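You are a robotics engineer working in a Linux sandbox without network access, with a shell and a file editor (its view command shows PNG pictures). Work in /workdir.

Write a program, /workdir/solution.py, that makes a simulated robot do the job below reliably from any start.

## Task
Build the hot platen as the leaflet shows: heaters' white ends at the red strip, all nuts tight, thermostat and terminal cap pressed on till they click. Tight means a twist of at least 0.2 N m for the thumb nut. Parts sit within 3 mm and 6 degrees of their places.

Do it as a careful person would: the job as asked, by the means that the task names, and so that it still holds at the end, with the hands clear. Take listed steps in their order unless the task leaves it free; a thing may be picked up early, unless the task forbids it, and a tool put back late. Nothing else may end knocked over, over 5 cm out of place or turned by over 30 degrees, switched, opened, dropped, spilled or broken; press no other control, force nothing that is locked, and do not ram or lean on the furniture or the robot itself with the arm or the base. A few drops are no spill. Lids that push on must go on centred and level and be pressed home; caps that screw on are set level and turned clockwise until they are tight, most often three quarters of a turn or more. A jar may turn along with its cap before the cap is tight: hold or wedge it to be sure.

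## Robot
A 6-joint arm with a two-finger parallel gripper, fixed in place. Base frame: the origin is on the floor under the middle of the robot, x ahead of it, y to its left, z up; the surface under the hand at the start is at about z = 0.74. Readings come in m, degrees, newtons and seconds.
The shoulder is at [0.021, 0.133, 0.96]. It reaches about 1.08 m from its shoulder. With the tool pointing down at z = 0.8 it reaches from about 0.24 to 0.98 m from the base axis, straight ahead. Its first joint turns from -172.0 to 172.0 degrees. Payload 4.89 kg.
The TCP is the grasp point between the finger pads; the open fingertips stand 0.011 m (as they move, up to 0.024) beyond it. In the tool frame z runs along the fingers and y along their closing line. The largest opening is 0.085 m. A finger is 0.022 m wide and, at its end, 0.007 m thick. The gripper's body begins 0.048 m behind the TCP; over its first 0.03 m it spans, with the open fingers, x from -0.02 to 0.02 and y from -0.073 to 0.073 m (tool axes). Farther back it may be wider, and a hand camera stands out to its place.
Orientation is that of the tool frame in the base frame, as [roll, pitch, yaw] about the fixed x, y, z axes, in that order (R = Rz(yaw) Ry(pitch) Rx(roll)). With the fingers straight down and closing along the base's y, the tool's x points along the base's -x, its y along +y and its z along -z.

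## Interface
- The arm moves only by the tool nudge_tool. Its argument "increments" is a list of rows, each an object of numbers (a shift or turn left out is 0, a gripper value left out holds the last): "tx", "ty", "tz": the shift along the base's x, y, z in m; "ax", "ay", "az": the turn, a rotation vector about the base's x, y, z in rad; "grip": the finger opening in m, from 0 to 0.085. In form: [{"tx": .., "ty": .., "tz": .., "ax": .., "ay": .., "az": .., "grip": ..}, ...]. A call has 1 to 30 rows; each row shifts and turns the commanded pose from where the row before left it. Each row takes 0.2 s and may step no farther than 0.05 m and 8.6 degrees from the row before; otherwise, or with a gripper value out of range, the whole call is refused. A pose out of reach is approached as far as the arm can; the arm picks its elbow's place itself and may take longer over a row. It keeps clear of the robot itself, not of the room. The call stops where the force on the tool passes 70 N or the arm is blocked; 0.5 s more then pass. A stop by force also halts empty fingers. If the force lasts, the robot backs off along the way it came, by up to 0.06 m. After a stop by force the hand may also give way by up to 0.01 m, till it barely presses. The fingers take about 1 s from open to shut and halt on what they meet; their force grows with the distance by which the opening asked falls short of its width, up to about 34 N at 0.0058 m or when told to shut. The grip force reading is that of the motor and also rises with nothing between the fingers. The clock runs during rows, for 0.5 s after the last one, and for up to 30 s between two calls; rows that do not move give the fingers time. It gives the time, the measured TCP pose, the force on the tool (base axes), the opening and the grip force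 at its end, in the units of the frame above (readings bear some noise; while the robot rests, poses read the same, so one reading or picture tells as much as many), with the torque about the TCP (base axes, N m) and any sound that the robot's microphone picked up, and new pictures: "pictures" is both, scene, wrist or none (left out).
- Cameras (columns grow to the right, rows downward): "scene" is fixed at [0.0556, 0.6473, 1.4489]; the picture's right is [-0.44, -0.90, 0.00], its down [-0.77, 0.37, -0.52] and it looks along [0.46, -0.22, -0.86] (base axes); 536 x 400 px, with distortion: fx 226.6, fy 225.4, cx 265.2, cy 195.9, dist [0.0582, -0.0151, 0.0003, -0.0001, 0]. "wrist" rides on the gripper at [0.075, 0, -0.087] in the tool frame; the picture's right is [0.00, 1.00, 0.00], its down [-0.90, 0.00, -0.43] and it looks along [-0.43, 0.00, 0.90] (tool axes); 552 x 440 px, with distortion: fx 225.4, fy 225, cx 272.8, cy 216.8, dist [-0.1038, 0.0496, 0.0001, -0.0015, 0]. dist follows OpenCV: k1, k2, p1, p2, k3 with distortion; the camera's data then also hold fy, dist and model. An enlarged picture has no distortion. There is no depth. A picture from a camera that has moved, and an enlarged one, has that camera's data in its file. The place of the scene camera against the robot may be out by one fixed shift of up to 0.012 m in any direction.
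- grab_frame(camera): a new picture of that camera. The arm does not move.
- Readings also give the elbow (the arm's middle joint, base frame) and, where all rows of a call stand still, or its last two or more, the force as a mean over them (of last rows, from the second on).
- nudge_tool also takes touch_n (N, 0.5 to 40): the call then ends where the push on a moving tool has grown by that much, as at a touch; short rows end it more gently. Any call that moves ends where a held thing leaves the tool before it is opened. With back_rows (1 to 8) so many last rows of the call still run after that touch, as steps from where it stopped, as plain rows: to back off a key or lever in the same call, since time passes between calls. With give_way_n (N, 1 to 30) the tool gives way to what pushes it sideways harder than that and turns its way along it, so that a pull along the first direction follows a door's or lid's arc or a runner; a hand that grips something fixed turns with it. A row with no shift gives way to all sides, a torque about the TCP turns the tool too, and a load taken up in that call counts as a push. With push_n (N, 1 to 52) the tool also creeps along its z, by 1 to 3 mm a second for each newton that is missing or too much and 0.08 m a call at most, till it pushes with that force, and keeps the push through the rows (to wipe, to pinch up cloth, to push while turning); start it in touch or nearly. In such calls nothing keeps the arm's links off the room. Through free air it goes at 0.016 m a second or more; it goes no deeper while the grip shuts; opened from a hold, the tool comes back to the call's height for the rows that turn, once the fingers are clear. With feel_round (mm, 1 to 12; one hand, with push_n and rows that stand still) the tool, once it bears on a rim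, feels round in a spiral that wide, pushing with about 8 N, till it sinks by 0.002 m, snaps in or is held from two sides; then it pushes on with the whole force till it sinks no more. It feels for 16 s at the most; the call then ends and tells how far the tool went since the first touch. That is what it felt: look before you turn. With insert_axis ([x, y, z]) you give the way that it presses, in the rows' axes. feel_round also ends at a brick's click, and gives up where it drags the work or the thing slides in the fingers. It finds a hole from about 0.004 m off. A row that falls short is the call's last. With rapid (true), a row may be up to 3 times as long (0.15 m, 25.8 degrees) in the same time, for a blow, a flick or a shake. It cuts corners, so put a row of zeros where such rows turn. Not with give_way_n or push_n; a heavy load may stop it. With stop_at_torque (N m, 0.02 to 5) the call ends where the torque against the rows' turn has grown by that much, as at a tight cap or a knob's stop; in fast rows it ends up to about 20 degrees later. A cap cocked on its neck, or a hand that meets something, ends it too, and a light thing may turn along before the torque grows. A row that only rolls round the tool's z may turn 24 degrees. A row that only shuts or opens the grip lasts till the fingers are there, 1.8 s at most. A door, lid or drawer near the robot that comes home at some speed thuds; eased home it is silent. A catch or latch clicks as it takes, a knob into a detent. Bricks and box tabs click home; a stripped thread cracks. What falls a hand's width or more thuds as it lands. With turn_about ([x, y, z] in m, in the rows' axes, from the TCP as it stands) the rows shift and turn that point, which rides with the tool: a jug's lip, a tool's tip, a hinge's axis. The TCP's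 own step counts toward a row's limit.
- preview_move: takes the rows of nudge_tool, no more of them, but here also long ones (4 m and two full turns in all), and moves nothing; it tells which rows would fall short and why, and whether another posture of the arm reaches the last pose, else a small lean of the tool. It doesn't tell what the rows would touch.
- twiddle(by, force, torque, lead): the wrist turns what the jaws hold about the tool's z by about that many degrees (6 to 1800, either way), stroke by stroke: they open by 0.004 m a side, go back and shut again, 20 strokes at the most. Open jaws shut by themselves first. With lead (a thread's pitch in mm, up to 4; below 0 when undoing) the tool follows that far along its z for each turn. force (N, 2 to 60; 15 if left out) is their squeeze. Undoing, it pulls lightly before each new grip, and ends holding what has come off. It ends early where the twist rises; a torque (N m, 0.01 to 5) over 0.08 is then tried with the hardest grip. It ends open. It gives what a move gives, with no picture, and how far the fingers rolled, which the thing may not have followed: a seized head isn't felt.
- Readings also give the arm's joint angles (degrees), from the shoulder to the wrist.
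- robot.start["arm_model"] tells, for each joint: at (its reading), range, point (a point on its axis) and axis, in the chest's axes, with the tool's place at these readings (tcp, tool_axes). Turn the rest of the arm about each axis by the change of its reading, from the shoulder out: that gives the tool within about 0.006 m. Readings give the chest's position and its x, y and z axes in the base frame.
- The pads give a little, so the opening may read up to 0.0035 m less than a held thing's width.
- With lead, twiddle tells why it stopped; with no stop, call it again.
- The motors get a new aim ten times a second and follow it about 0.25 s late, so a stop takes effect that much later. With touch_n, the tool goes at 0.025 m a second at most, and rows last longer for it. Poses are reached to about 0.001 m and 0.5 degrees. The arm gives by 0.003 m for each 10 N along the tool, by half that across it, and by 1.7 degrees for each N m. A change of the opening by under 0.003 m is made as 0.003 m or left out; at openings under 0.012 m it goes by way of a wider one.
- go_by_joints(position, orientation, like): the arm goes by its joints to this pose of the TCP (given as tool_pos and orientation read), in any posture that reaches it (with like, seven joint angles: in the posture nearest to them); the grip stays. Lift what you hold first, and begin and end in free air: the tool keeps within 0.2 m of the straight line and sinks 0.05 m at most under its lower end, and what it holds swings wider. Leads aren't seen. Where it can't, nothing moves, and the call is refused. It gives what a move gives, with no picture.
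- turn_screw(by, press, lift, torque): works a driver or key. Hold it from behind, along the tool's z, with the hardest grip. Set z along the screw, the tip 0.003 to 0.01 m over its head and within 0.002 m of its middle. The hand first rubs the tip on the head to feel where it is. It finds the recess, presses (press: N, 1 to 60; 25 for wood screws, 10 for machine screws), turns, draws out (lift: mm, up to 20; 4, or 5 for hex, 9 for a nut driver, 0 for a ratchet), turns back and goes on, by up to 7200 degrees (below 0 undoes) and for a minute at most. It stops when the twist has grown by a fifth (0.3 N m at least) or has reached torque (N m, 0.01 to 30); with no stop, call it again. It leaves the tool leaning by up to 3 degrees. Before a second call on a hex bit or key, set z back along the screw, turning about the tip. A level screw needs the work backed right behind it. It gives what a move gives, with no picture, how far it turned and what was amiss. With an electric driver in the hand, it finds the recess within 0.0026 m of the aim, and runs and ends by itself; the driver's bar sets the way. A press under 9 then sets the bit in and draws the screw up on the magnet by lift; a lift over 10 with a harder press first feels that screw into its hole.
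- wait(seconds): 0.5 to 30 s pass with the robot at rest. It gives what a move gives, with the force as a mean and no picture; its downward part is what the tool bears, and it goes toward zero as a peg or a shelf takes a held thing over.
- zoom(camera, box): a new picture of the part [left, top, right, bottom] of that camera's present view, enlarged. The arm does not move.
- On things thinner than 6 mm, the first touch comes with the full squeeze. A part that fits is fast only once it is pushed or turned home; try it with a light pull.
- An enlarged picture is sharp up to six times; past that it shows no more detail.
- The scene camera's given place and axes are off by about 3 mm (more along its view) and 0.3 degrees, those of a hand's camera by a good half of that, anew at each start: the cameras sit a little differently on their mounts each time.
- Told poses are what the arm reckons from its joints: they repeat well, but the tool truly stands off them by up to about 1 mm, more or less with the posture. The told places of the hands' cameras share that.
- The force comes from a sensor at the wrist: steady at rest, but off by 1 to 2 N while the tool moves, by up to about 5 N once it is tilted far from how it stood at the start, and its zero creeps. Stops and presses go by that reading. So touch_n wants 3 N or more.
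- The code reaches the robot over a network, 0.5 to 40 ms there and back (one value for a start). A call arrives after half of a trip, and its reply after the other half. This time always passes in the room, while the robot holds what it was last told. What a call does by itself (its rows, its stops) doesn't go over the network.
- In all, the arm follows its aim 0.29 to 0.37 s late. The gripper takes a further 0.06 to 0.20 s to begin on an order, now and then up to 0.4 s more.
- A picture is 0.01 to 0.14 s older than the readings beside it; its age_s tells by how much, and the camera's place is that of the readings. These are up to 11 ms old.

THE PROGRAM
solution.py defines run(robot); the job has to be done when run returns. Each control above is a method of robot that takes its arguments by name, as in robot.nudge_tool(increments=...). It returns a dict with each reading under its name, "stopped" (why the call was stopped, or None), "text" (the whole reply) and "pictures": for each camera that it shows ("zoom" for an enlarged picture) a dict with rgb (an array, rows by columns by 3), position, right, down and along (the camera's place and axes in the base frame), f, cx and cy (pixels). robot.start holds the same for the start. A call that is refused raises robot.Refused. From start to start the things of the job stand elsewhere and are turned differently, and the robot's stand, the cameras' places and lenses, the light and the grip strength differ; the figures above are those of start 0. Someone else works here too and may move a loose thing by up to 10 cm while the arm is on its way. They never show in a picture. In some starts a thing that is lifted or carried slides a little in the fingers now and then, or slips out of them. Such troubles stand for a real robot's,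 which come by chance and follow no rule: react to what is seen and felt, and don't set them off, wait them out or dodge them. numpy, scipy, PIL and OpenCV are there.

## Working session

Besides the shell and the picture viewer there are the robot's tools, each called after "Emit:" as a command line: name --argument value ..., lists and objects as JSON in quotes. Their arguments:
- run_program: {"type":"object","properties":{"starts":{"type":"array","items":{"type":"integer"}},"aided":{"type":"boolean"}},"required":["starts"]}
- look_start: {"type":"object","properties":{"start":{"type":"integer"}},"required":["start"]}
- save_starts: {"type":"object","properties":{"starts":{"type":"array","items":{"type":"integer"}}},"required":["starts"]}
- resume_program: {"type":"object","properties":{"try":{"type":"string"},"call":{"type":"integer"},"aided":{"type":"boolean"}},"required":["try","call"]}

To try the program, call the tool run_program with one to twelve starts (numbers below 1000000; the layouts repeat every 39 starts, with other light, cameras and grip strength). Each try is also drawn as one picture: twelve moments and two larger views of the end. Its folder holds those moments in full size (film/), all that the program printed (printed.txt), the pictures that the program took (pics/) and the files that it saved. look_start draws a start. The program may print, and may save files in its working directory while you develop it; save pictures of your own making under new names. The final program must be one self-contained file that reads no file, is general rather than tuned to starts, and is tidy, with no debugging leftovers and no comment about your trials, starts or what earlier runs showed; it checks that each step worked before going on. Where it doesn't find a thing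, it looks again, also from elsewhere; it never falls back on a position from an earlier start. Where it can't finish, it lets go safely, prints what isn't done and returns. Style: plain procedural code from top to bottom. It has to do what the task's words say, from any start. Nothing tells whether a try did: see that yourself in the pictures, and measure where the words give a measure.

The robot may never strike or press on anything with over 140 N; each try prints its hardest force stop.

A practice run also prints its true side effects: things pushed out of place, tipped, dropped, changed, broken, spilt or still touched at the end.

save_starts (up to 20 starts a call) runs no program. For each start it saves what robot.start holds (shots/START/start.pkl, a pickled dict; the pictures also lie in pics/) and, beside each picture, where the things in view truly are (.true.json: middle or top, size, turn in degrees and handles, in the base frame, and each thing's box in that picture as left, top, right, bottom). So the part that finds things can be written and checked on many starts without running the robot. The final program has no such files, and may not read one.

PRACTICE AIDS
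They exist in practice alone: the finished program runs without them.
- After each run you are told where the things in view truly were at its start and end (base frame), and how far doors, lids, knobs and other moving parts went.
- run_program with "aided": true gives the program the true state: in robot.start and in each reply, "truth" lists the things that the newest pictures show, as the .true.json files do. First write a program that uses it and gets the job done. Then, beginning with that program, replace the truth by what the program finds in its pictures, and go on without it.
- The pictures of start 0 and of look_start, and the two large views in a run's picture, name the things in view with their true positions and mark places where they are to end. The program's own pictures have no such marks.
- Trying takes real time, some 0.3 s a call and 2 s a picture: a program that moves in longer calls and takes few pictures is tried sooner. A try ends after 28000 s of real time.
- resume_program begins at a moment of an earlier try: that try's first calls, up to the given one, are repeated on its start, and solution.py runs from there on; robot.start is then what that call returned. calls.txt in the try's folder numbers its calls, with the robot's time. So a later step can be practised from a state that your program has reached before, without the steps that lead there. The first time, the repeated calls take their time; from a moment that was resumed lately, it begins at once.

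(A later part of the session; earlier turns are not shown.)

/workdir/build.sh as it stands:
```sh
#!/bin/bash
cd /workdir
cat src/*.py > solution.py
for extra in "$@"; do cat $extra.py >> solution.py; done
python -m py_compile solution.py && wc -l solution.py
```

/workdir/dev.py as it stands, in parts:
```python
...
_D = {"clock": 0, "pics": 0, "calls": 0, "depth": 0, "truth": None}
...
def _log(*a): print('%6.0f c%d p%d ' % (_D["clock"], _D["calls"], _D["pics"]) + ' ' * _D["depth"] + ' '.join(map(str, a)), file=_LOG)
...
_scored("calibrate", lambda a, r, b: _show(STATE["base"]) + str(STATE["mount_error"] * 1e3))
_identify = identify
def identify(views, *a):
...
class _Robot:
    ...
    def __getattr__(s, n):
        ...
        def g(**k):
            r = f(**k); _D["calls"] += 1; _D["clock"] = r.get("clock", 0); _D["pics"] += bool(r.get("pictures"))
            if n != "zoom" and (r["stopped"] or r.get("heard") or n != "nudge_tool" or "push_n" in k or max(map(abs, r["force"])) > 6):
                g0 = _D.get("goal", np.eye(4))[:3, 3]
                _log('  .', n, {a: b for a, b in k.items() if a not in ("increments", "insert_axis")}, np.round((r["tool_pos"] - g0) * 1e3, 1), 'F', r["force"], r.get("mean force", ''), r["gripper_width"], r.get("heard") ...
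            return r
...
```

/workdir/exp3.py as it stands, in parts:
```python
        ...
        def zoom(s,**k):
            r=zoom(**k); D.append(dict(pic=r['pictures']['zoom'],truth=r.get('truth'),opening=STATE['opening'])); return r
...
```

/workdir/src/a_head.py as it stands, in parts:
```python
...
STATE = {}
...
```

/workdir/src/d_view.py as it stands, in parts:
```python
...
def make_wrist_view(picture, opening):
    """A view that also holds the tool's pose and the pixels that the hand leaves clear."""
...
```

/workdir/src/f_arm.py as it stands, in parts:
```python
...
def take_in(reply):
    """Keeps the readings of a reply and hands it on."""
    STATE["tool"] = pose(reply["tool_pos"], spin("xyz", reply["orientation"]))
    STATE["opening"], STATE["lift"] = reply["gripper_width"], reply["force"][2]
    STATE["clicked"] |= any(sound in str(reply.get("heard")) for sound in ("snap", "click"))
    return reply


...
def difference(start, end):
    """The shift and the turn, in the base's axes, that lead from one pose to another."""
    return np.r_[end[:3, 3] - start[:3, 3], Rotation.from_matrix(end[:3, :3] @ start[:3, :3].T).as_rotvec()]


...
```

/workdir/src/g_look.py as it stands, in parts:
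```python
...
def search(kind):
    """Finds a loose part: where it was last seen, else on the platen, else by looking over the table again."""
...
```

Emit:
run_program --starts '[1,2]'

```text
start 1: the program crashed; ended at 5 s after 3 calls; force stops 0; side effects: none; picture: runs/015_start1/film.png
truly, at the start (base frame, m): cartridge heater middle [0.463, 0.704, 0.75], turned -179.0 degrees; cartridge heater middle [0.483, 0.616, 0.758], turned -53.0 degrees; cartridge heater middle [0.504, 0.587, 0.758], turned -53.0 degrees; cartridge heater middle [0.526, 0.558, 0.758], turned -53.0 degrees; heat sensor middle [0.457, 0.433, 0.754], turned 39.0 degrees; copper clamp bar middle [0.387, 0.52, 0.745], turned -39.0 degrees; insulating block middle [0.387, 0.683, 0.746], turned 41.0 degrees; copper clamp bar middle [0.391, 0.388, 0.745], turned 119.0 degrees; insulating block middle [0.378, 0.872, 0.746], turned 175.0 degrees; platen cover middle [0.918, 0.156, 0.767], turned 75.0 degrees; white spacer middle [0.781, 0.286, 0.747], turned 84.0 degrees; white spacer middle [0.769, 0.441, 0.747], turned -165.0 degrees; white spacer middle [0.626, 0.646, 0.747], turned -113.0 degrees; white spacer middle [0.726, 0.277, 0.747], turned 42.0 degrees; safety thermostat middle [0.767, 0.507, 0.749], turned -173.0 degrees; terminal cap middle [0.641, 0.125, 0.749], turned 9.0 degrees
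truly, at the end (base frame, m): cartridge heater middle [0.463, 0.704, 0.75], turned -179.0 degrees; cartridge heater middle [0.483, 0.616, 0.758], turned -53.0 degrees; cartridge heater middle [0.504, 0.587, 0.758], turned -53.0 degrees; cartridge heater middle [0.526, 0.558, 0.758], turned -53.0 degrees; copper clamp bar middle [0.387, 0.52, 0.745], turned -39.0 degrees; insulating block middle [0.387, 0.683, 0.746], turned 41.0 degrees; copper clamp bar middle [0.391, 0.388, 0.745], turned 119.0 degrees; insulating block middle [0.378, 0.872, 0.746], turned 175.0 degrees; platen cover middle [0.918, 0.156, 0.767], turned 75.0 degrees; white spacer middle [0.781, 0.286, 0.747], turned 84.0 degrees; white spacer middle [0.769, 0.441, 0.747], turned -165.0 degrees; white spacer middle [0.626, 0.646, 0.747], turned -113.0 degrees; white spacer middle [0.726, 0.277, 0.747], turned 42.0 degrees; safety thermostat middle [0.767, 0.507, 0.749], turned -173.0 degrees; terminal cap middle [0.641, 0.125, 0.749], turned 9.0 degrees; thumb nut middle [0.507, 0.304, 0.747], turned -75.0 degrees
Traceback (most recent call last):
  File "solution.py", line 1441, in run
    try: _run(_Robot(robot))
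         ~~~~^^^^^^^^^^^^^^^
  File "solution.py", line 1369, in run
    assemble()
    ~~~~~~~~^^
  File "solution.py", line 1339, in assemble
    survey((0.6, 0.92), -8)
    ~~~~~~^^^^^^^^^^^^^^^^^
  File "solution.py", line 1396, in inner
    try: r = fn(*a, **k)
             ~~^^^^^^^^^
  File "solution.py", line 737, in survey
    views.append(overview(points[-1]))
                 ~~~~~~~~^^^^^^^^^^^^
  File "solution.py", line 724, in overview
    return look(carry(pose(point, spin("z", bearing_of(point))), cuboid((-190, 190), (-160, 160), (0,))), 0)
  File "solution.py", line 689, in look
    reply = take_in(STATE["robot"].zoom(camera="wrist", box=[int(round(edge)) for edge in (*low, *(low + span))]))
  File "solution.py", line 533, in take_in
    STATE["tool"] = pose(reply["tool_pos"], spin("xyz", reply["orientation"]))
                         ~~~~~^^^^^^^^^^^^
KeyError: 'tool_pos'

start 2: the program crashed; ended at 4 s after 3 calls; force stops 0; side effects: none; picture: runs/015_start2/film.png
truly, at the start (base frame, m): cartridge heater middle [0.345, 0.748, 0.757], turned -71.0 degrees; cartridge heater middle [0.414, 0.683, 0.758], turned -47.0 degrees; cartridge heater middle [0.439, 0.657, 0.758], turned -47.0 degrees; cartridge heater middle [0.478, 0.565, 0.746], turned 135.0 degrees; heat sensor middle [0.801, 0.473, 0.754], turned 162.0 degrees; copper clamp bar middle [0.334, 0.505, 0.745], turned 149.0 degrees; insulating block middle [0.315, 0.758, 0.746], turned 43.0 degrees; copper clamp bar middle [0.33, 0.604, 0.745], turned -52.0 degrees; insulating block middle [0.163, 0.805, 0.746], turned -162.0 degrees; platen cover middle [0.819, 0.236, 0.767], turned -41.0 degrees; white spacer middle [0.556, 0.723, 0.747], turned -8.0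 degrees; white spacer middle [0.418, 0.397, 0.747], turned -76.0 degrees; white spacer middle [0.618, 0.253, 0.747], turned -97.0 degrees; white spacer middle [0.642, 0.388, 0.747], turned 47.0 degrees; safety thermostat middle [0.72, 0.486, 0.749], turned 69.0 degrees; terminal cap middle [0.676, 0.189, 0.749], turned -50.0 degrees
truly, at the end (base frame, m): cartridge heater middle [0.345, 0.748, 0.757], turned -71.0 degrees; cartridge heater middle [0.414, 0.683, 0.758], turned -47.0 degrees; cartridge heater middle [0.439, 0.657, 0.758], turned -47.0 degrees; cartridge heater middle [0.478, 0.565, 0.746], turned 135.0 degrees; heat sensor middle [0.801, 0.473, 0.754], turned 162.0 degrees; copper clamp bar middle [0.334, 0.505, 0.745], turned 149.0 degrees; insulating block middle [0.315, 0.758, 0.746], turned 43.0 degrees; copper clamp bar middle [0.33, 0.604, 0.745], turned -52.0 degrees; insulating block middle [0.163, 0.805, 0.746], turned -162.0 degrees; platen cover middle [0.819, 0.236, 0.767], turned -41.0 degrees; white spacer middle [0.556, 0.723, 0.747], turned -8.0 degrees; white spacer middle [0.418, 0.397, 0.747], turned -76.0 degrees; white spacer middle [0.618, 0.253, 0.747], turned -97.0 degrees; white spacer middle [0.642, 0.388, 0.747], turned 47.0 degrees; safety thermostat middle [0.72, 0.486, 0.749], turned 69.0 degrees; terminal cap middle [0.676, 0.189, 0.749], turned -50.0 degrees
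Traceback (most recent call last):
  File "solution.py", line 1441, in run
    try: _run(_Robot(robot))
         ~~~~^^^^^^^^^^^^^^^
  File "solution.py", line 1369, in run
    assemble()
    ~~~~~~~~^^
  File "solution.py", line 1339, in assemble
    survey((0.6, 0.92), -8)
    ~~~~~~^^^^^^^^^^^^^^^^^
  File "solution.py", line 1396, in inner
    try: r = fn(*a, **k)
             ~~^^^^^^^^^
  File "solution.py", line 737, in survey
    views.append(overview(points[-1]))
                 ~~~~~~~~^^^^^^^^^^^^
  File "solution.py", line 724, in overview
    return look(carry(pose(point, spin("z", bearing_of(point))), cuboid((-190, 190), (-160, 160), (0,))), 0)
  File "solution.py", line 689, in look
    reply = take_in(STATE["robot"].zoom(camera="wrist", box=[int(round(edge)) for edge in (*low, *(low + span))]))
  File "solution.py", line 533, in take_in
    STATE["tool"] = pose(reply["tool_pos"], spin("xyz", reply["orientation"]))
                         ~~~~~^^^^^^^^^^^^
KeyError: 'tool_pos'
```

```bash
cd /workdir && cat > ed.py <<'E'
def sub(path,old,new,count=1):
    path='/workdir/'+path if not path.startswith('/') else path
    s=open(path).read()
    assert old in s,(path,old)
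    open(path,'w').write(s.replace(old,new,count))
def redef(path,name,new):
    """replace top-level function `name` by text `new`"""
    import re
    path='/workdir/'+path
    s=open(path).read()
    m=re.search(r'^def %s\(.*?(?=^\S|\Z)'%name,s,re.S|re.M) 
    start=s.index('def %s('%name) if s.startswith('def %s('%name) else s.index('\ndef %s('%name)+1
    n=re.search(r'\n\n\n(?=\S)',s[start:])
    end=start+n.start()+1 if n else len(s)
    open(path,'w').write(s[:start]+new.strip('\n')+'\n'+s[end:] if new.strip() else s[:start]+s[end+2:])
E
python - <<'E'
from ed import *
sub('src/f_arm.py','''    reply = take_in(STATE["robot"].zoom(camera="wrist", box=[int(round(edge)) for edge in (*low, *(low + span))]))
    return make_wrist_view(reply["pictures"]["zoom"], STATE["opening"])''','''    reply = STATE["robot"].zoom(camera="wrist", box=[int(round(edge)) for edge in (*low, *(low + span))])
    view = make_wrist_view(reply["pictures"]["zoom"], STATE["opening"])
    STATE["tool"] = view["tool"]
    return view''')
sub('dev.py','''_D["clock"] = r.get("clock", 0);''','''_D["clock"] = r.get("clock", _D["clock"]);''')
sub('dev.py','''_identify = identify''','''_look = look
def look(*a):
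    t = STATE["tool"]; v = _look(*a); d = difference(t, v["tool"])
    if np.abs(d[:3]).max() > 0.0003 or np.abs(d[3:]).max() > 0.003: _log('   drift', d[:3] * 1e3, np.degrees(d[3:]))
    return v
_identify = identify''')
E
./build.sh dev
```

```text
1449 solution.py
```

Emit:
run_program --starts '[2]'

```text
start 2: the program ran to its end; ended at 375 s after 269 calls; force stops 0; side effects: none; picture: runs/016_start2/film.png
truly, at the start (base frame, m): cartridge heater middle [0.345, 0.748, 0.757], turned -71.0 degrees; cartridge heater middle [0.414, 0.683, 0.758], turned -47.0 degrees; cartridge heater middle [0.439, 0.657, 0.758], turned -47.0 degrees; cartridge heater middle [0.478, 0.565, 0.746], turned 135.0 degrees; heat sensor middle [0.801, 0.473, 0.754], turned 162.0 degrees; copper clamp bar middle [0.334, 0.505, 0.745], turned 149.0 degrees; insulating block middle [0.315, 0.758, 0.746], turned 43.0 degrees; copper clamp bar middle [0.33, 0.604, 0.745], turned -52.0 degrees; insulating block middle [0.163, 0.805, 0.746], turned -162.0 degrees; platen cover middle [0.819, 0.236, 0.767], turned -41.0 degrees; white spacer middle [0.556, 0.723, 0.747], turned -8.0 degrees; white spacer middle [0.418, 0.397, 0.747], turned -76.0 degrees; white spacer middle [0.618, 0.253, 0.747], turned -97.0 degrees; white spacer middle [0.642, 0.388, 0.747], turned 47.0 degrees; safety thermostat middle [0.72, 0.486, 0.749], turned 69.0 degrees; terminal cap middle [0.676, 0.189, 0.749], turned -50.0 degrees
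truly, at the end (base frame, m): cartridge heater middle [0.594, 0.379, 0.766], turned -44.0 degrees; cartridge heater middle [0.662, 0.313, 0.762], turned -42.0 degrees; cartridge heater middle [0.613, 0.358, 0.762], turned -42.0 degrees; cartridge heater middle [0.59, 0.444, 0.746], turned 133.0 degrees; heat sensor middle [0.801, 0.473, 0.754], turned 162.0 degrees; copper clamp bar middle [0.334, 0.505, 0.745], turned 149.0 degrees; insulating block middle [0.316, 0.757, 0.746], turned 43.0 degrees; copper clamp bar middle [0.33, 0.604, 0.745], turned -52.0 degrees; insulating block middle [0.163, 0.805, 0.746], turned -162.0 degrees; platen cover middle [0.819, 0.236, 0.767], turned -41.0 degrees; white spacer middle [0.556, 0.723, 0.747], turned -8.0 degrees; white spacer middle [0.418, 0.397, 0.747], turned -76.0 degrees; white spacer middle [0.613, 0.246, 0.747], turned -108.0 degrees; white spacer middle [0.717, 0.306, 0.747], turned 68.0 degrees; safety thermostat middle [0.72, 0.486, 0.749], turned 69.0 degrees; terminal cap middle [0.676, 0.189, 0.749], turned -50.0 degrees
Not done: heater (1), thermostat (1), sensor (1), bar (2), block (2), spacer (4), cover (1), nut (4), cap (1)
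```

```bash
cd /workdir; cut -c1-230 runs/016_start2/log.txt | head -120
```

```text
     0 c0 p0 table_bearings  -> [-1858 92457] 
     1 c1 p0 > survey (0.6,0.92) -8
     4 c3 p1     drift [ 0.34 -0.2  -0.18] [-0.08 -0.02  0.02]
     6 c5 p2     drift [ 0.36 -0.18 -0.19] [-0.04 -0.05 -0.01]
    14 c13 p6     drift [ 0.22  0.34 -0.15] [ 0.05 -0.02  0.03]
    22 c21 p10     drift [ 0.11  0.32 -0.13] [ 0.03 -0.05  0.03]
    25 c23 p11     drift [0.36 0.18 0.01] [-0.05 -0.02  0.05]
    27 c25 p12     drift [ 0.4   0.02 -0.35] [-0.1  -0.03  0.07]
    30 c27 p13     drift [ 0.32 -0.18  0.01] [-0.06 -0.01 -0.03]
    33 c29 p14 survey  -> None 
    33 c29 p14 sightings ({},{},{},{},{},{}) base -> (([580 538 760],136),([567 550 760],136)) 
    33 c29 p14 > inspect base [580 538 760]
    40 c31 p15     drift [ 0.33 -0.06 -0.09] [-0.05 -0.03  0.01]
    40 c31 p15  sightings ({}) base -> (([580 536 760],136)) 
    42 c33 p16  identify ([530. 487.3 742.5 0.2 0.1 -45. ],0.737)
    42 c33 p16  identify ([530. 487.3 742.5 0.2 0.1 -45. ],0.737)
    42 c33 p16 inspect  -> ([530. 487.3 740. 0. 0. -45. ],({},{})) 
    44 c35 p17     drift [0.33 0.04 0.25] [-0.06 -0.03  0.07]
    48 c37 p18     drift [-0.33  0.48 -0.25] [0.06 0.11 0.07]
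    50 c39 p19     drift [-0.33  0.13 -0.11] [0.01 0.08 0.04]
    53 c41 p20     drift [-0.33  0.01  0.09] [-0.08  0.11  0.04]
    53 c41 p20 calibrate  -> True 
    53 c41 p20 calibrate [530. 487.1 739.2 -0. -0. -44.9][ 0.06 -1.9   3.03 -4.87  0.33 -0.3 ] [0.77]
    53 c41 p20 sightings ({},{},{},{},{},{}) heater -> (([347 748 752],16),([420 683 752],44),([436 657 752],44),([449 667 752],44),([ 534 1050  752],44),([1136  245  752],44)) 
    53 c41 p20 > inspect heater [347 748 752]
    60 c43 p21     drift [-0.47  0.02  0.2 ] [-0.14  0.12 -0.04]
    60 c43 p21  sightings ({}) heater -> (([345 748 752],16),([416 681 752],44),([443 655 752],44)) 
    62 c45 p22     drift [-0.31 -0.45 -0.06] [-0.13  0.15 -0.  ]
    62 c45 p22  identify ([344.9 747.5 755.2 -0. 3.3 14.9],0.941)
    62 c45 p22  identify ([344.9 747.6 754.8 -0. 3.1 14.8],0.941)
    62 c45 p22 inspect  -> ([344.9 747.6 754.8 -0. 3.1 14.8],({},{})) 
    62 c45 p22 > add_part heater
    62 c45 p22  plan_grasp  -> (4.31,[ 345. 747.6 775.1 180.  0. -165.2]) 
    67 c47 p23       drift [-0.07  0.5  -0.25] [ 0.05 -0.02 -0.03]
    67 c47 p23   refit  -> ([344. 747.3 754.9 0. 3.1 15.2],0.692) 
    72 c50 p23  take  -> [ 0. -0. 21.1 180. -3.2 180. ] 
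    74 c52 p24     drift [-0.42  0.34 -0.15] [0.1  0.05 0.02]
    74 c52 p24  measure_held [ 2.8 -0.4 19.2 180. -7.1 -179.8] d[-2.9 -0.4 1.7 -0. 3.9 -0.2] [0.47 0.73 0.69 0.69 0.5  0.72 0.5  0.43]
    74 c53 p25  track_base [-0.1 -0.2 0. 0. -0. -0.1] [0.85 0.85 0.84]
    74 c53 p25  aim_at  -> [496.7 520.2 761.4 -0. 0. 45. ] 
    74 c53 p25  aim_at [0. 0. 0. 0. 0. 0.] []
    76 c54 p25  start [ -0.1 0.2 14. -180.  7.1 -134.7]
    78 c55 p25     . nudge_tool {'touch_n': 4} [0.2 0.3 9.6] F [-0.1, 0.2, -0.2]  0.0124   stopped in row 6: the force on the tool changed by as much as was asked; th
    78 c55 p25  lower  -> True 
    80 c58 p26   track_base [ 0.3 0.2 0. 0. -0. -0. ] [0.85 0.85 0.85]
    80 c59 p27       drift [0.   0.   0.41] [ 0. -0.  0.]
    80 c59 p27   offset_in_seat heater (-46.8,0,22.2,90) 0 -> [-1.7 1.4 0. -0. -0.1 0.1] 
    80 c59 p27   offset_in_seat  [0.29 0.59]
    80 c59 p27  finish  -> True 
    80 c59 p27 add_part  -> (-46.8,0,22.2,90) 
    80 c59 p27 > inspect heater [420 683 752]
    84 c61 p28     drift [-0.31 -0.65  0.05] [-0.12  0.18 -0.05]
    84 c61 p28  sightings ({}) heater -> (([416 679 752],44),([442 651 752],44),([479 566 752],44)) 
    86 c63 p29     drift [ 0.27 -0.35 -0.09] [-0.1   0.13  0.04]
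    86 c63 p29  identify ([416.5 679.6 758. 0. -0.3 42.2],0.67)
    86 c63 p29  identify ([416.4 679.5 757. 0. -1.1 42.3],0.681)
    86 c63 p29 inspect  -> ([416.4 679.5 757. 0. -1.1 42.3],({},{})) 
    86 c63 p29 > add_part heater
    86 c63 p29  plan_grasp  -> (2.62,[ 416.4 679.5 777.4 180.  0. -137.7]) 
    90 c65 p30       drift [-0.21  0.35 -0.22] [0.03 0.06 0.01]
    90 c65 p30   refit  -> ([415.4 678.9 757. 0. -1.1 42.4],0.593) 
    95 c68 p30  take  -> [ -0.5 -0. 20.4 180. 0.9 180. ] 
    98 c70 p31     drift [-0.32  0.29 -0.35] [0.03 0.13 0.05]
    98 c70 p31  measure_held [ -1.1 -0.4 20.4 180.  0.7 -180. ] d[ 0.6 -0.4 0. -0. 0.3 -0. ] [0.77 0.82]
    98 c71 p32  track_base [-0.5 -0.2 0. 0. 0. 0. ] [0.77 0.77 0.77]
    98 c71 p32  aim_at  -> [562.7 454.1 761.4 -0. -0. 45. ] 
    98 c71 p32  aim_at [0. 0. 0. 0. 0. 0.] []
    99 c72 p32  start [ 0.1 -0.1 13.6 179.8 -0.6 -135. ]
   102 c74 p32  lower  -> True 
   105 c77 p33      drift [-0.32  0.61 -0.13] [ 0.04  0.1  -0.  ]
   105 c77 p33   track_base [-0. 0.1 0. 0. 0. 0. ] [0.81 0.81 0.81]
   105 c78 p34   offset_in_seat heater (46.8,0,22.2,90) 0 -> [ 0. 0.4 -0.4 -0. -0.1 0.1] 
   105 c78 p34   offset_in_seat  [0.49 0.47]
   105 c78 p34  finish  -> True 
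   105 c78 p34 add_part  -> (46.8,0,22.2,90) 
   105 c78 p34 > inspect heater [436 657 752]
   109 c80 p35     drift [-0.49 -0.03 -0.2 ] [-0.09  0.11  0.  ]
   109 c80 p35  sightings ({}) heater -> (([442 653 752],44),([479 566 752],44)) 
   111 c82 p36     drift [-0.48 -0.45 -0.01] [-0.08  0.1  -0.01]
   111 c82 p36  identify ([440.5 653. 758.3 -0. 0.1 42.1],0.693)
   111 c82 p36  identify ([440.7 653. 756.5 0. -1.4 42.3],0.714)
   111 c82 p36 inspect  -> ([440.7 653. 756.5 0. -1.4 42.3],({},{})) 
   111 c82 p36 > add_part heater
   111 c82 p36  plan_grasp  -> (inf,None) 
   114 c84 p37      drift [-0.3  -0.44  0.26] [-0.09  0.18  0.02]
   114 c84 p37  resting_places  -> ([468.7 761. 746.2 0. 0. 149.8],[468.7 761. 746.2 0. 0. -30.2]) 
   114 c84 p37  plan_grasp  -> (2.46,[ 440.7 653. 776.9 180.  0. -137.7]) 
   118 c86 p38       drift [-0.27  0.12 -0.44] [0.09 0.06 0.01]
   118 c86 p38   refit  -> ([439.8 652.4 756.4 0. -1.4 42.5],0.584) 
   123 c89 p38  take  -> [ 0.5 0. 20.1 180. 1.2 180. ] 
   123 c90 p39     drift [-0.47  0.3  -0.2 ] [0.05 0.11 0.05]
   123 c90 p39  measure_held [ 0.3 -0.4 20.1 -180.  1.5 180. ] d[ 0.2 -0.4 0. 0. -0.2 0. ] [0.64 0.75 0.72 0.68 0.62 0.74 0.55 0.45]
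   131 c94 p39  set_down  -> None 
   131 c94 p39 add_part  -> None 
   131 c94 p39 > inspect heater [469 761 746]
   134 c96 p40     drift [-0.24 -0.3  -0.2 ] [-0.16  0.15 -0.04]
   134 c96 p40  sightings ({}) heater -> (([468 760 752],148)) 
   136 c98 p41     drift [-0.24 -0.35 -0.18] [-0.07  0.12  0.03]
   136 c98 p41  identify ([467.2 759.7 750.8 -0. 4.7 147.5],0.77)
   136 c98 p41  identify ([467.2 759.7 750.7 -0. 4.7 147.5],0.773)
   136 c98 p41 inspect  -> ([467.2 759.7 750.7 -0. 4.7 147.5],({},{})) 
   136 c98 p41 > add_part heater
   136 c98 p41  plan_grasp  -> (inf,None) 
   139 c100 p42  resting_places  -> ([469.2 763.7 746.2 0. 0. 151.8],[469.2 763.7 746.2 0. 0. -28.2]) 
   139 c100 p42  plan_grasp  -> (2.87,[467.2 759.8 771.1 180. 0. 147.5]) 
   145 c102 p43   refit  -> ([467.4 762. 750.7 0.1 4.7 149.1],0.577) 
   149 c104 p43     . nudge_tool {} [-93.5 309.8  -6.1] F [-0.3, 0.6, 7.8] [-0.41, 0.33, 4.25] 0.0   
   152 c106 p43  take  -> None 
   152 c106 p43 add_part  -> None 
   152 c106 p43 > inspect heater [467 760 751]
   154 c108 p44  sightings ({}) heater -> (([467 765 752],148),([636 788 752],48)) 
   156 c110 p45     drift [ 0.32  0.14 -0.37] [0.   0.02 0.03]
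   156 c110 p45  identify ([468.4 762.7 751.6 -0. 5. 146.9],0.664)
   156 c110 p45  identify ([470. 765.3 746.4 0. 0.1 149.9],0.712)
   156 c110 p45 inspect  -> ([470. 765.3 746.4 0. 0.1 149.9],({},{})) 
   156 c110 p45 > add_part heater
   156 c110 p45  plan_grasp  -> (inf,None) 
   159 c112 p46  resting_places  -> ([470. 765.3 746.2 0. 0. 151.8],[470. 765.3 746.2 0. 0. -28.2]) 
   159 c112 p46  plan_grasp  -> (2.77,[470. 765.3 766.7 180. 0. -30.1]) 
   165 c114 p47       drift [-0.6  -0.07  0.01] [-0.1   0.13  0.01]
```

View /workdir/runs/016_start2/film.png

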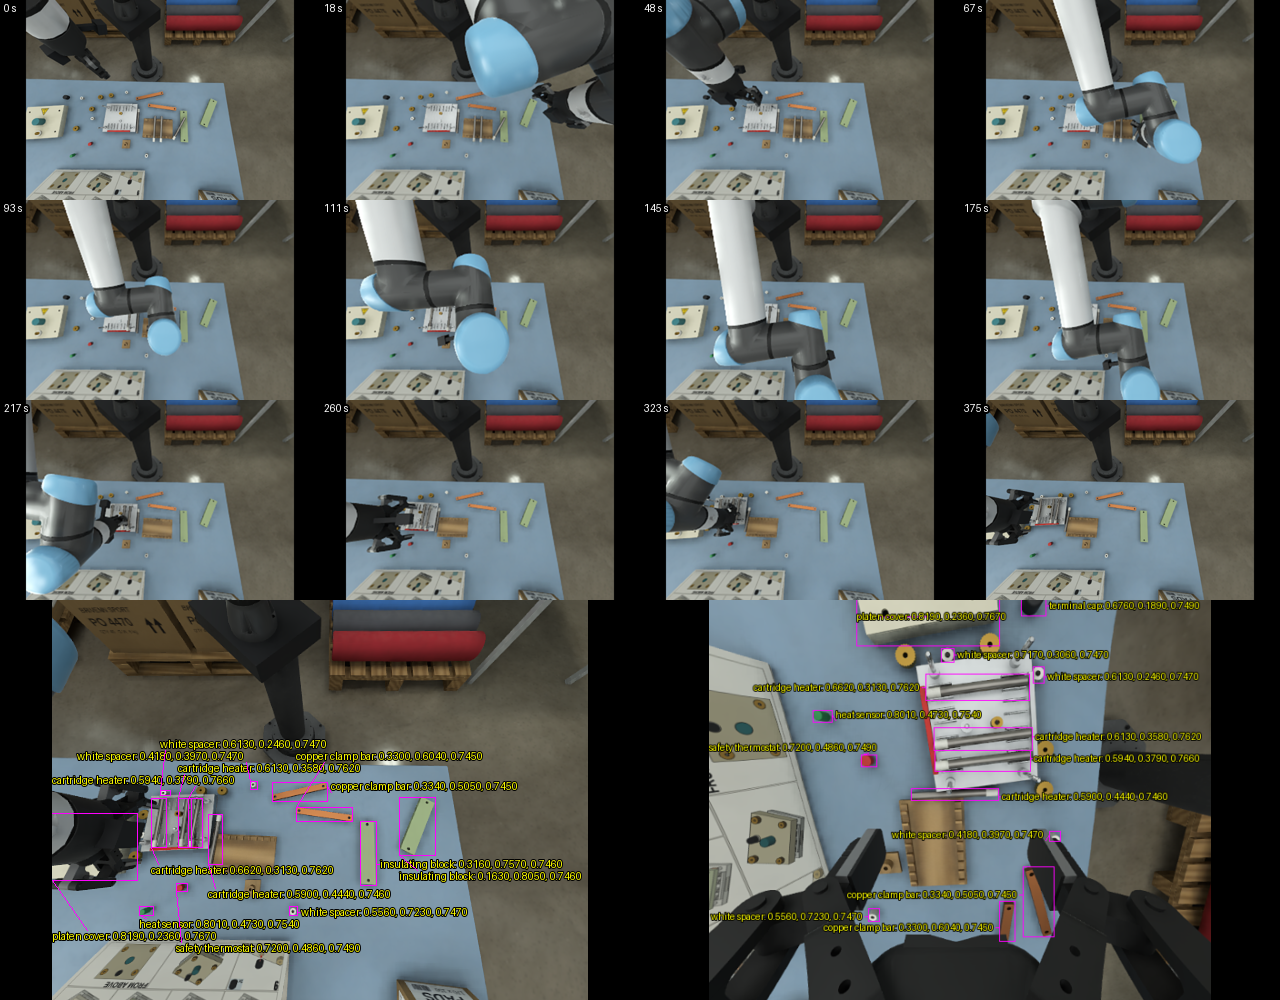

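```bash
cd /workdir && grep -v drift runs/016_start2/log.txt | cut -c1-200 | sed -n '88,150p'
```

```text
   159 c112 p46  resting_places  -> ([470. 765.3 746.2 0. 0. 151.8],[470. 765.3 746.2 0. 0. -28.2]) 
   159 c112 p46  plan_grasp  -> (2.77,[470. 765.3 766.7 180. 0. -30.1]) 
   165 c114 p47   refit  -> ([470.9 764.8 746.3 0. 0.2 149.4],0.617) 
   170 c117 p47  take  -> [ -0. 0. 20.7 180. 0. 180. ] 
   170 c118 p48  measure_held [ -1.2 -0.3 24.5 -180.  2.6 -179.9] d[ 1.1 -0.3 -3.8 0. -2.6 -0.1] [0.61 0.77 0.76 0.75 0.61 0.77 0.54 0.46]
   176 c122 p48  set_down  -> None 
   176 c122 p48 add_part  -> None 
   176 c122 p48 > inspect heater [470 765 746]
   178 c124 p49  sightings ({}) heater -> (([468 764 752],152),([639 790 752],44),([406 796 752],152)) 
   180 c126 p50  identify (None,0)
   180 c126 p50  identify ([470.2 765.2 746.2 0. 1.3 152.2],0.662)
   180 c126 p50 inspect  -> ([470.2 765.2 746.2 0. 1.3 152.2],({},{})) 
   180 c126 p50 > add_part heater
   180 c126 p50  plan_grasp  -> (9.96,[470. 768.3 769.1 172. -5. -27.8]) 
   183 c128 p51   refit  -> ([470.3 765.4 746.3 0. 1.2 152.6],0.606) 
   187 c131 p51  take  -> [ -0.4 -0. 22.7 180. 3.6 180. ] 
   194 c135 p51  set_down  -> None 
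   194 c135 p51 add_part  -> None 
   194 c135 p51 > inspect heater [470 765 746]
   196 c137 p52  sightings ({}) heater -> (([468 764 752],152),([643 798 752],48)) 
   198 c139 p53  identify (None,0)
   198 c139 p53  identify ([470.6 764.7 746.1 0. 0.9 152.6],0.664)
   198 c139 p53 inspect  -> ([470.6 764.7 746.1 0. 0.9 152.6],({},{})) 
   198 c139 p53 > add_part heater
   198 c139 p53  plan_grasp  -> (10.7,[ 463.5 765.3 770.4 -172. -20. -27.4]) 
   201 c141 p54   refit  -> ([470.9 764.6 746.1 0. 0.9 152.8],0.629) 
   206 c144 p54  take  -> [ -1.9 0. 25.3 180. 18.8 180. ] 
   210 c146 p55  measure_held [ -1.9 0. 27.8 -179.2 18.8 -177.5] d[-0.9 0. -2.3 -0. 0. -2.4] [0.38 0.75 0.65 0.6  0.63 0.58 0.5  0.56]
   210 c147 p56  track_base [ 0.4 -0.2 0. 0. -0. -0. ] [0.7  0.7  0.71]
   210 c147 p56  aim_at  -> [517.4 499.4 761.4 -0. -0. 45. ] 
   210 c147 p56  aim_at [0. 0. 0. 0. 0. 0.] []
   211 c148 p56  start [ -0.1 0. 13.8 179.8 -18.9 -132.8]
   214 c150 p56  lower  -> True 
   217 c153 p57   track_base [ 0.2 0. 0. 0. 0. -0. ] [0.77 0.77 0.77]
   217 c154 p58   offset_in_seat heater (-17.6,0,22.2,90) 0 -> [ 0.3 0.4 -0.1 0. 0. 0.1] 
   217 c154 p58   offset_in_seat  [0.77 0.77]
   217 c154 p58  finish  -> True 
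   217 c154 p58 add_part  -> (-17.6,0,22.2,90) 
   217 c154 p58 > inspect heater [449 667 752]
   221 c156 p59  sightings ({}) heater -> (([479 567 752],44)) 
   223 c158 p60  sightings ({}) heater -> (([307 407 752],136),([481 565 752],44),([466 462 772],132)) 
   225 c160 p61  identify ([ 478.7 563.8 747.6 -0. -0.2 -135. ],0.73)
   225 c160 p61  identify ([ 478.8 563.8 747.6 -0. -0.2 -135. ],0.733)
   225 c160 p61 inspect  -> ([ 478.8 563.8 747.6 -0. -0.2 -135. ],({},{})) 
   225 c160 p61 > add_part heater
   225 c160 p61  plan_grasp  -> (inf,None) 
   228 c162 p62  resting_places  -> ([628.8 653.8 746.2 0. 0. 143.4],[628.8 653.8 746.2 0. 0. -36.6]) 
   228 c162 p62  plan_grasp  -> (inf,None) 
   241 c166 p62  rake  -> None 
   241 c166 p62 add_part  -> None 
   241 c166 p62 > inspect heater [479 564 748]
   243 c168 p63  sightings ({}) heater -> (([501 426 772],136),([660 708 752],140),([576 527 772],128),([513 529 774],44)) 
   245 c170 p64  sightings ({}) heater -> (([517 525 762],44),([501 424 772],132)) 
   247 c172 p65  identify ([ 516.3 524.7 745.9 -0.  1.3 -137.1],0.7)
   247 c172 p65  identify ([ 517.2 528. 759.  0. -0.8 -135.2],0.627)
   247 c172 p65 inspect  -> ([ 516.3 524.7 745.9 -0.  1.3 -137.1],({},{})) 
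   247 c172 p65 > add_part heater
   247 c172 p65  plan_grasp  -> (inf,None) 
   249 c174 p66  resting_places  -> ([630.3 648.7 746.2 0. 0. 139. ],[630.3 648.7 746.2 0. 0. -41. ]) 
   249 c174 p66  plan_grasp  -> (inf,None) 
   258 c178 p66  rake  -> None 
   258 c178 p66 add_part  -> None 
   258 c178 p66 > inspect heater [516 525 746]
```

```bash
cd /workdir && ls runs/016_start2/pics | head -8; cat > pm.py <<'E'
import sys,glob,cv2,numpy as np
run=glob.glob('/workdir/runs/%s*'%sys.argv[1])[0]; cols=int(sys.argv[2]); k=float(sys.argv[3])
fs=sorted(glob.glob(run+'/pics/*zoom*.png'),key=lambda f:int(f.split('/')[-1].split('_')[0]))
ims=[]
for n in sys.argv[4:]:
    im=cv2.imread(fs[int(n)-1]); im=cv2.resize(im,(int(552*k),int(443*k)),interpolation=cv2.INTER_AREA); cv2.putText(im,n,(4,18),0,.6,(0,255,255),2); ims.append(im)
while len(ims)%cols: ims.append(ims[0]*0)
cv2.imwrite('/workdir/pics/m1.png',np.vstack([np.hstack(ims[i:i+cols]) for i in range(0,len(ims),cols)]))
E
python pm.py 016_start2 3 0.75 23 24 25 48 55 61
```

```text
000_scene.json
000_scene.png
000_wrist.json
000_wrist.png
003_zoom.json
003_zoom.png
006_zoom.json
006_zoom.png
```

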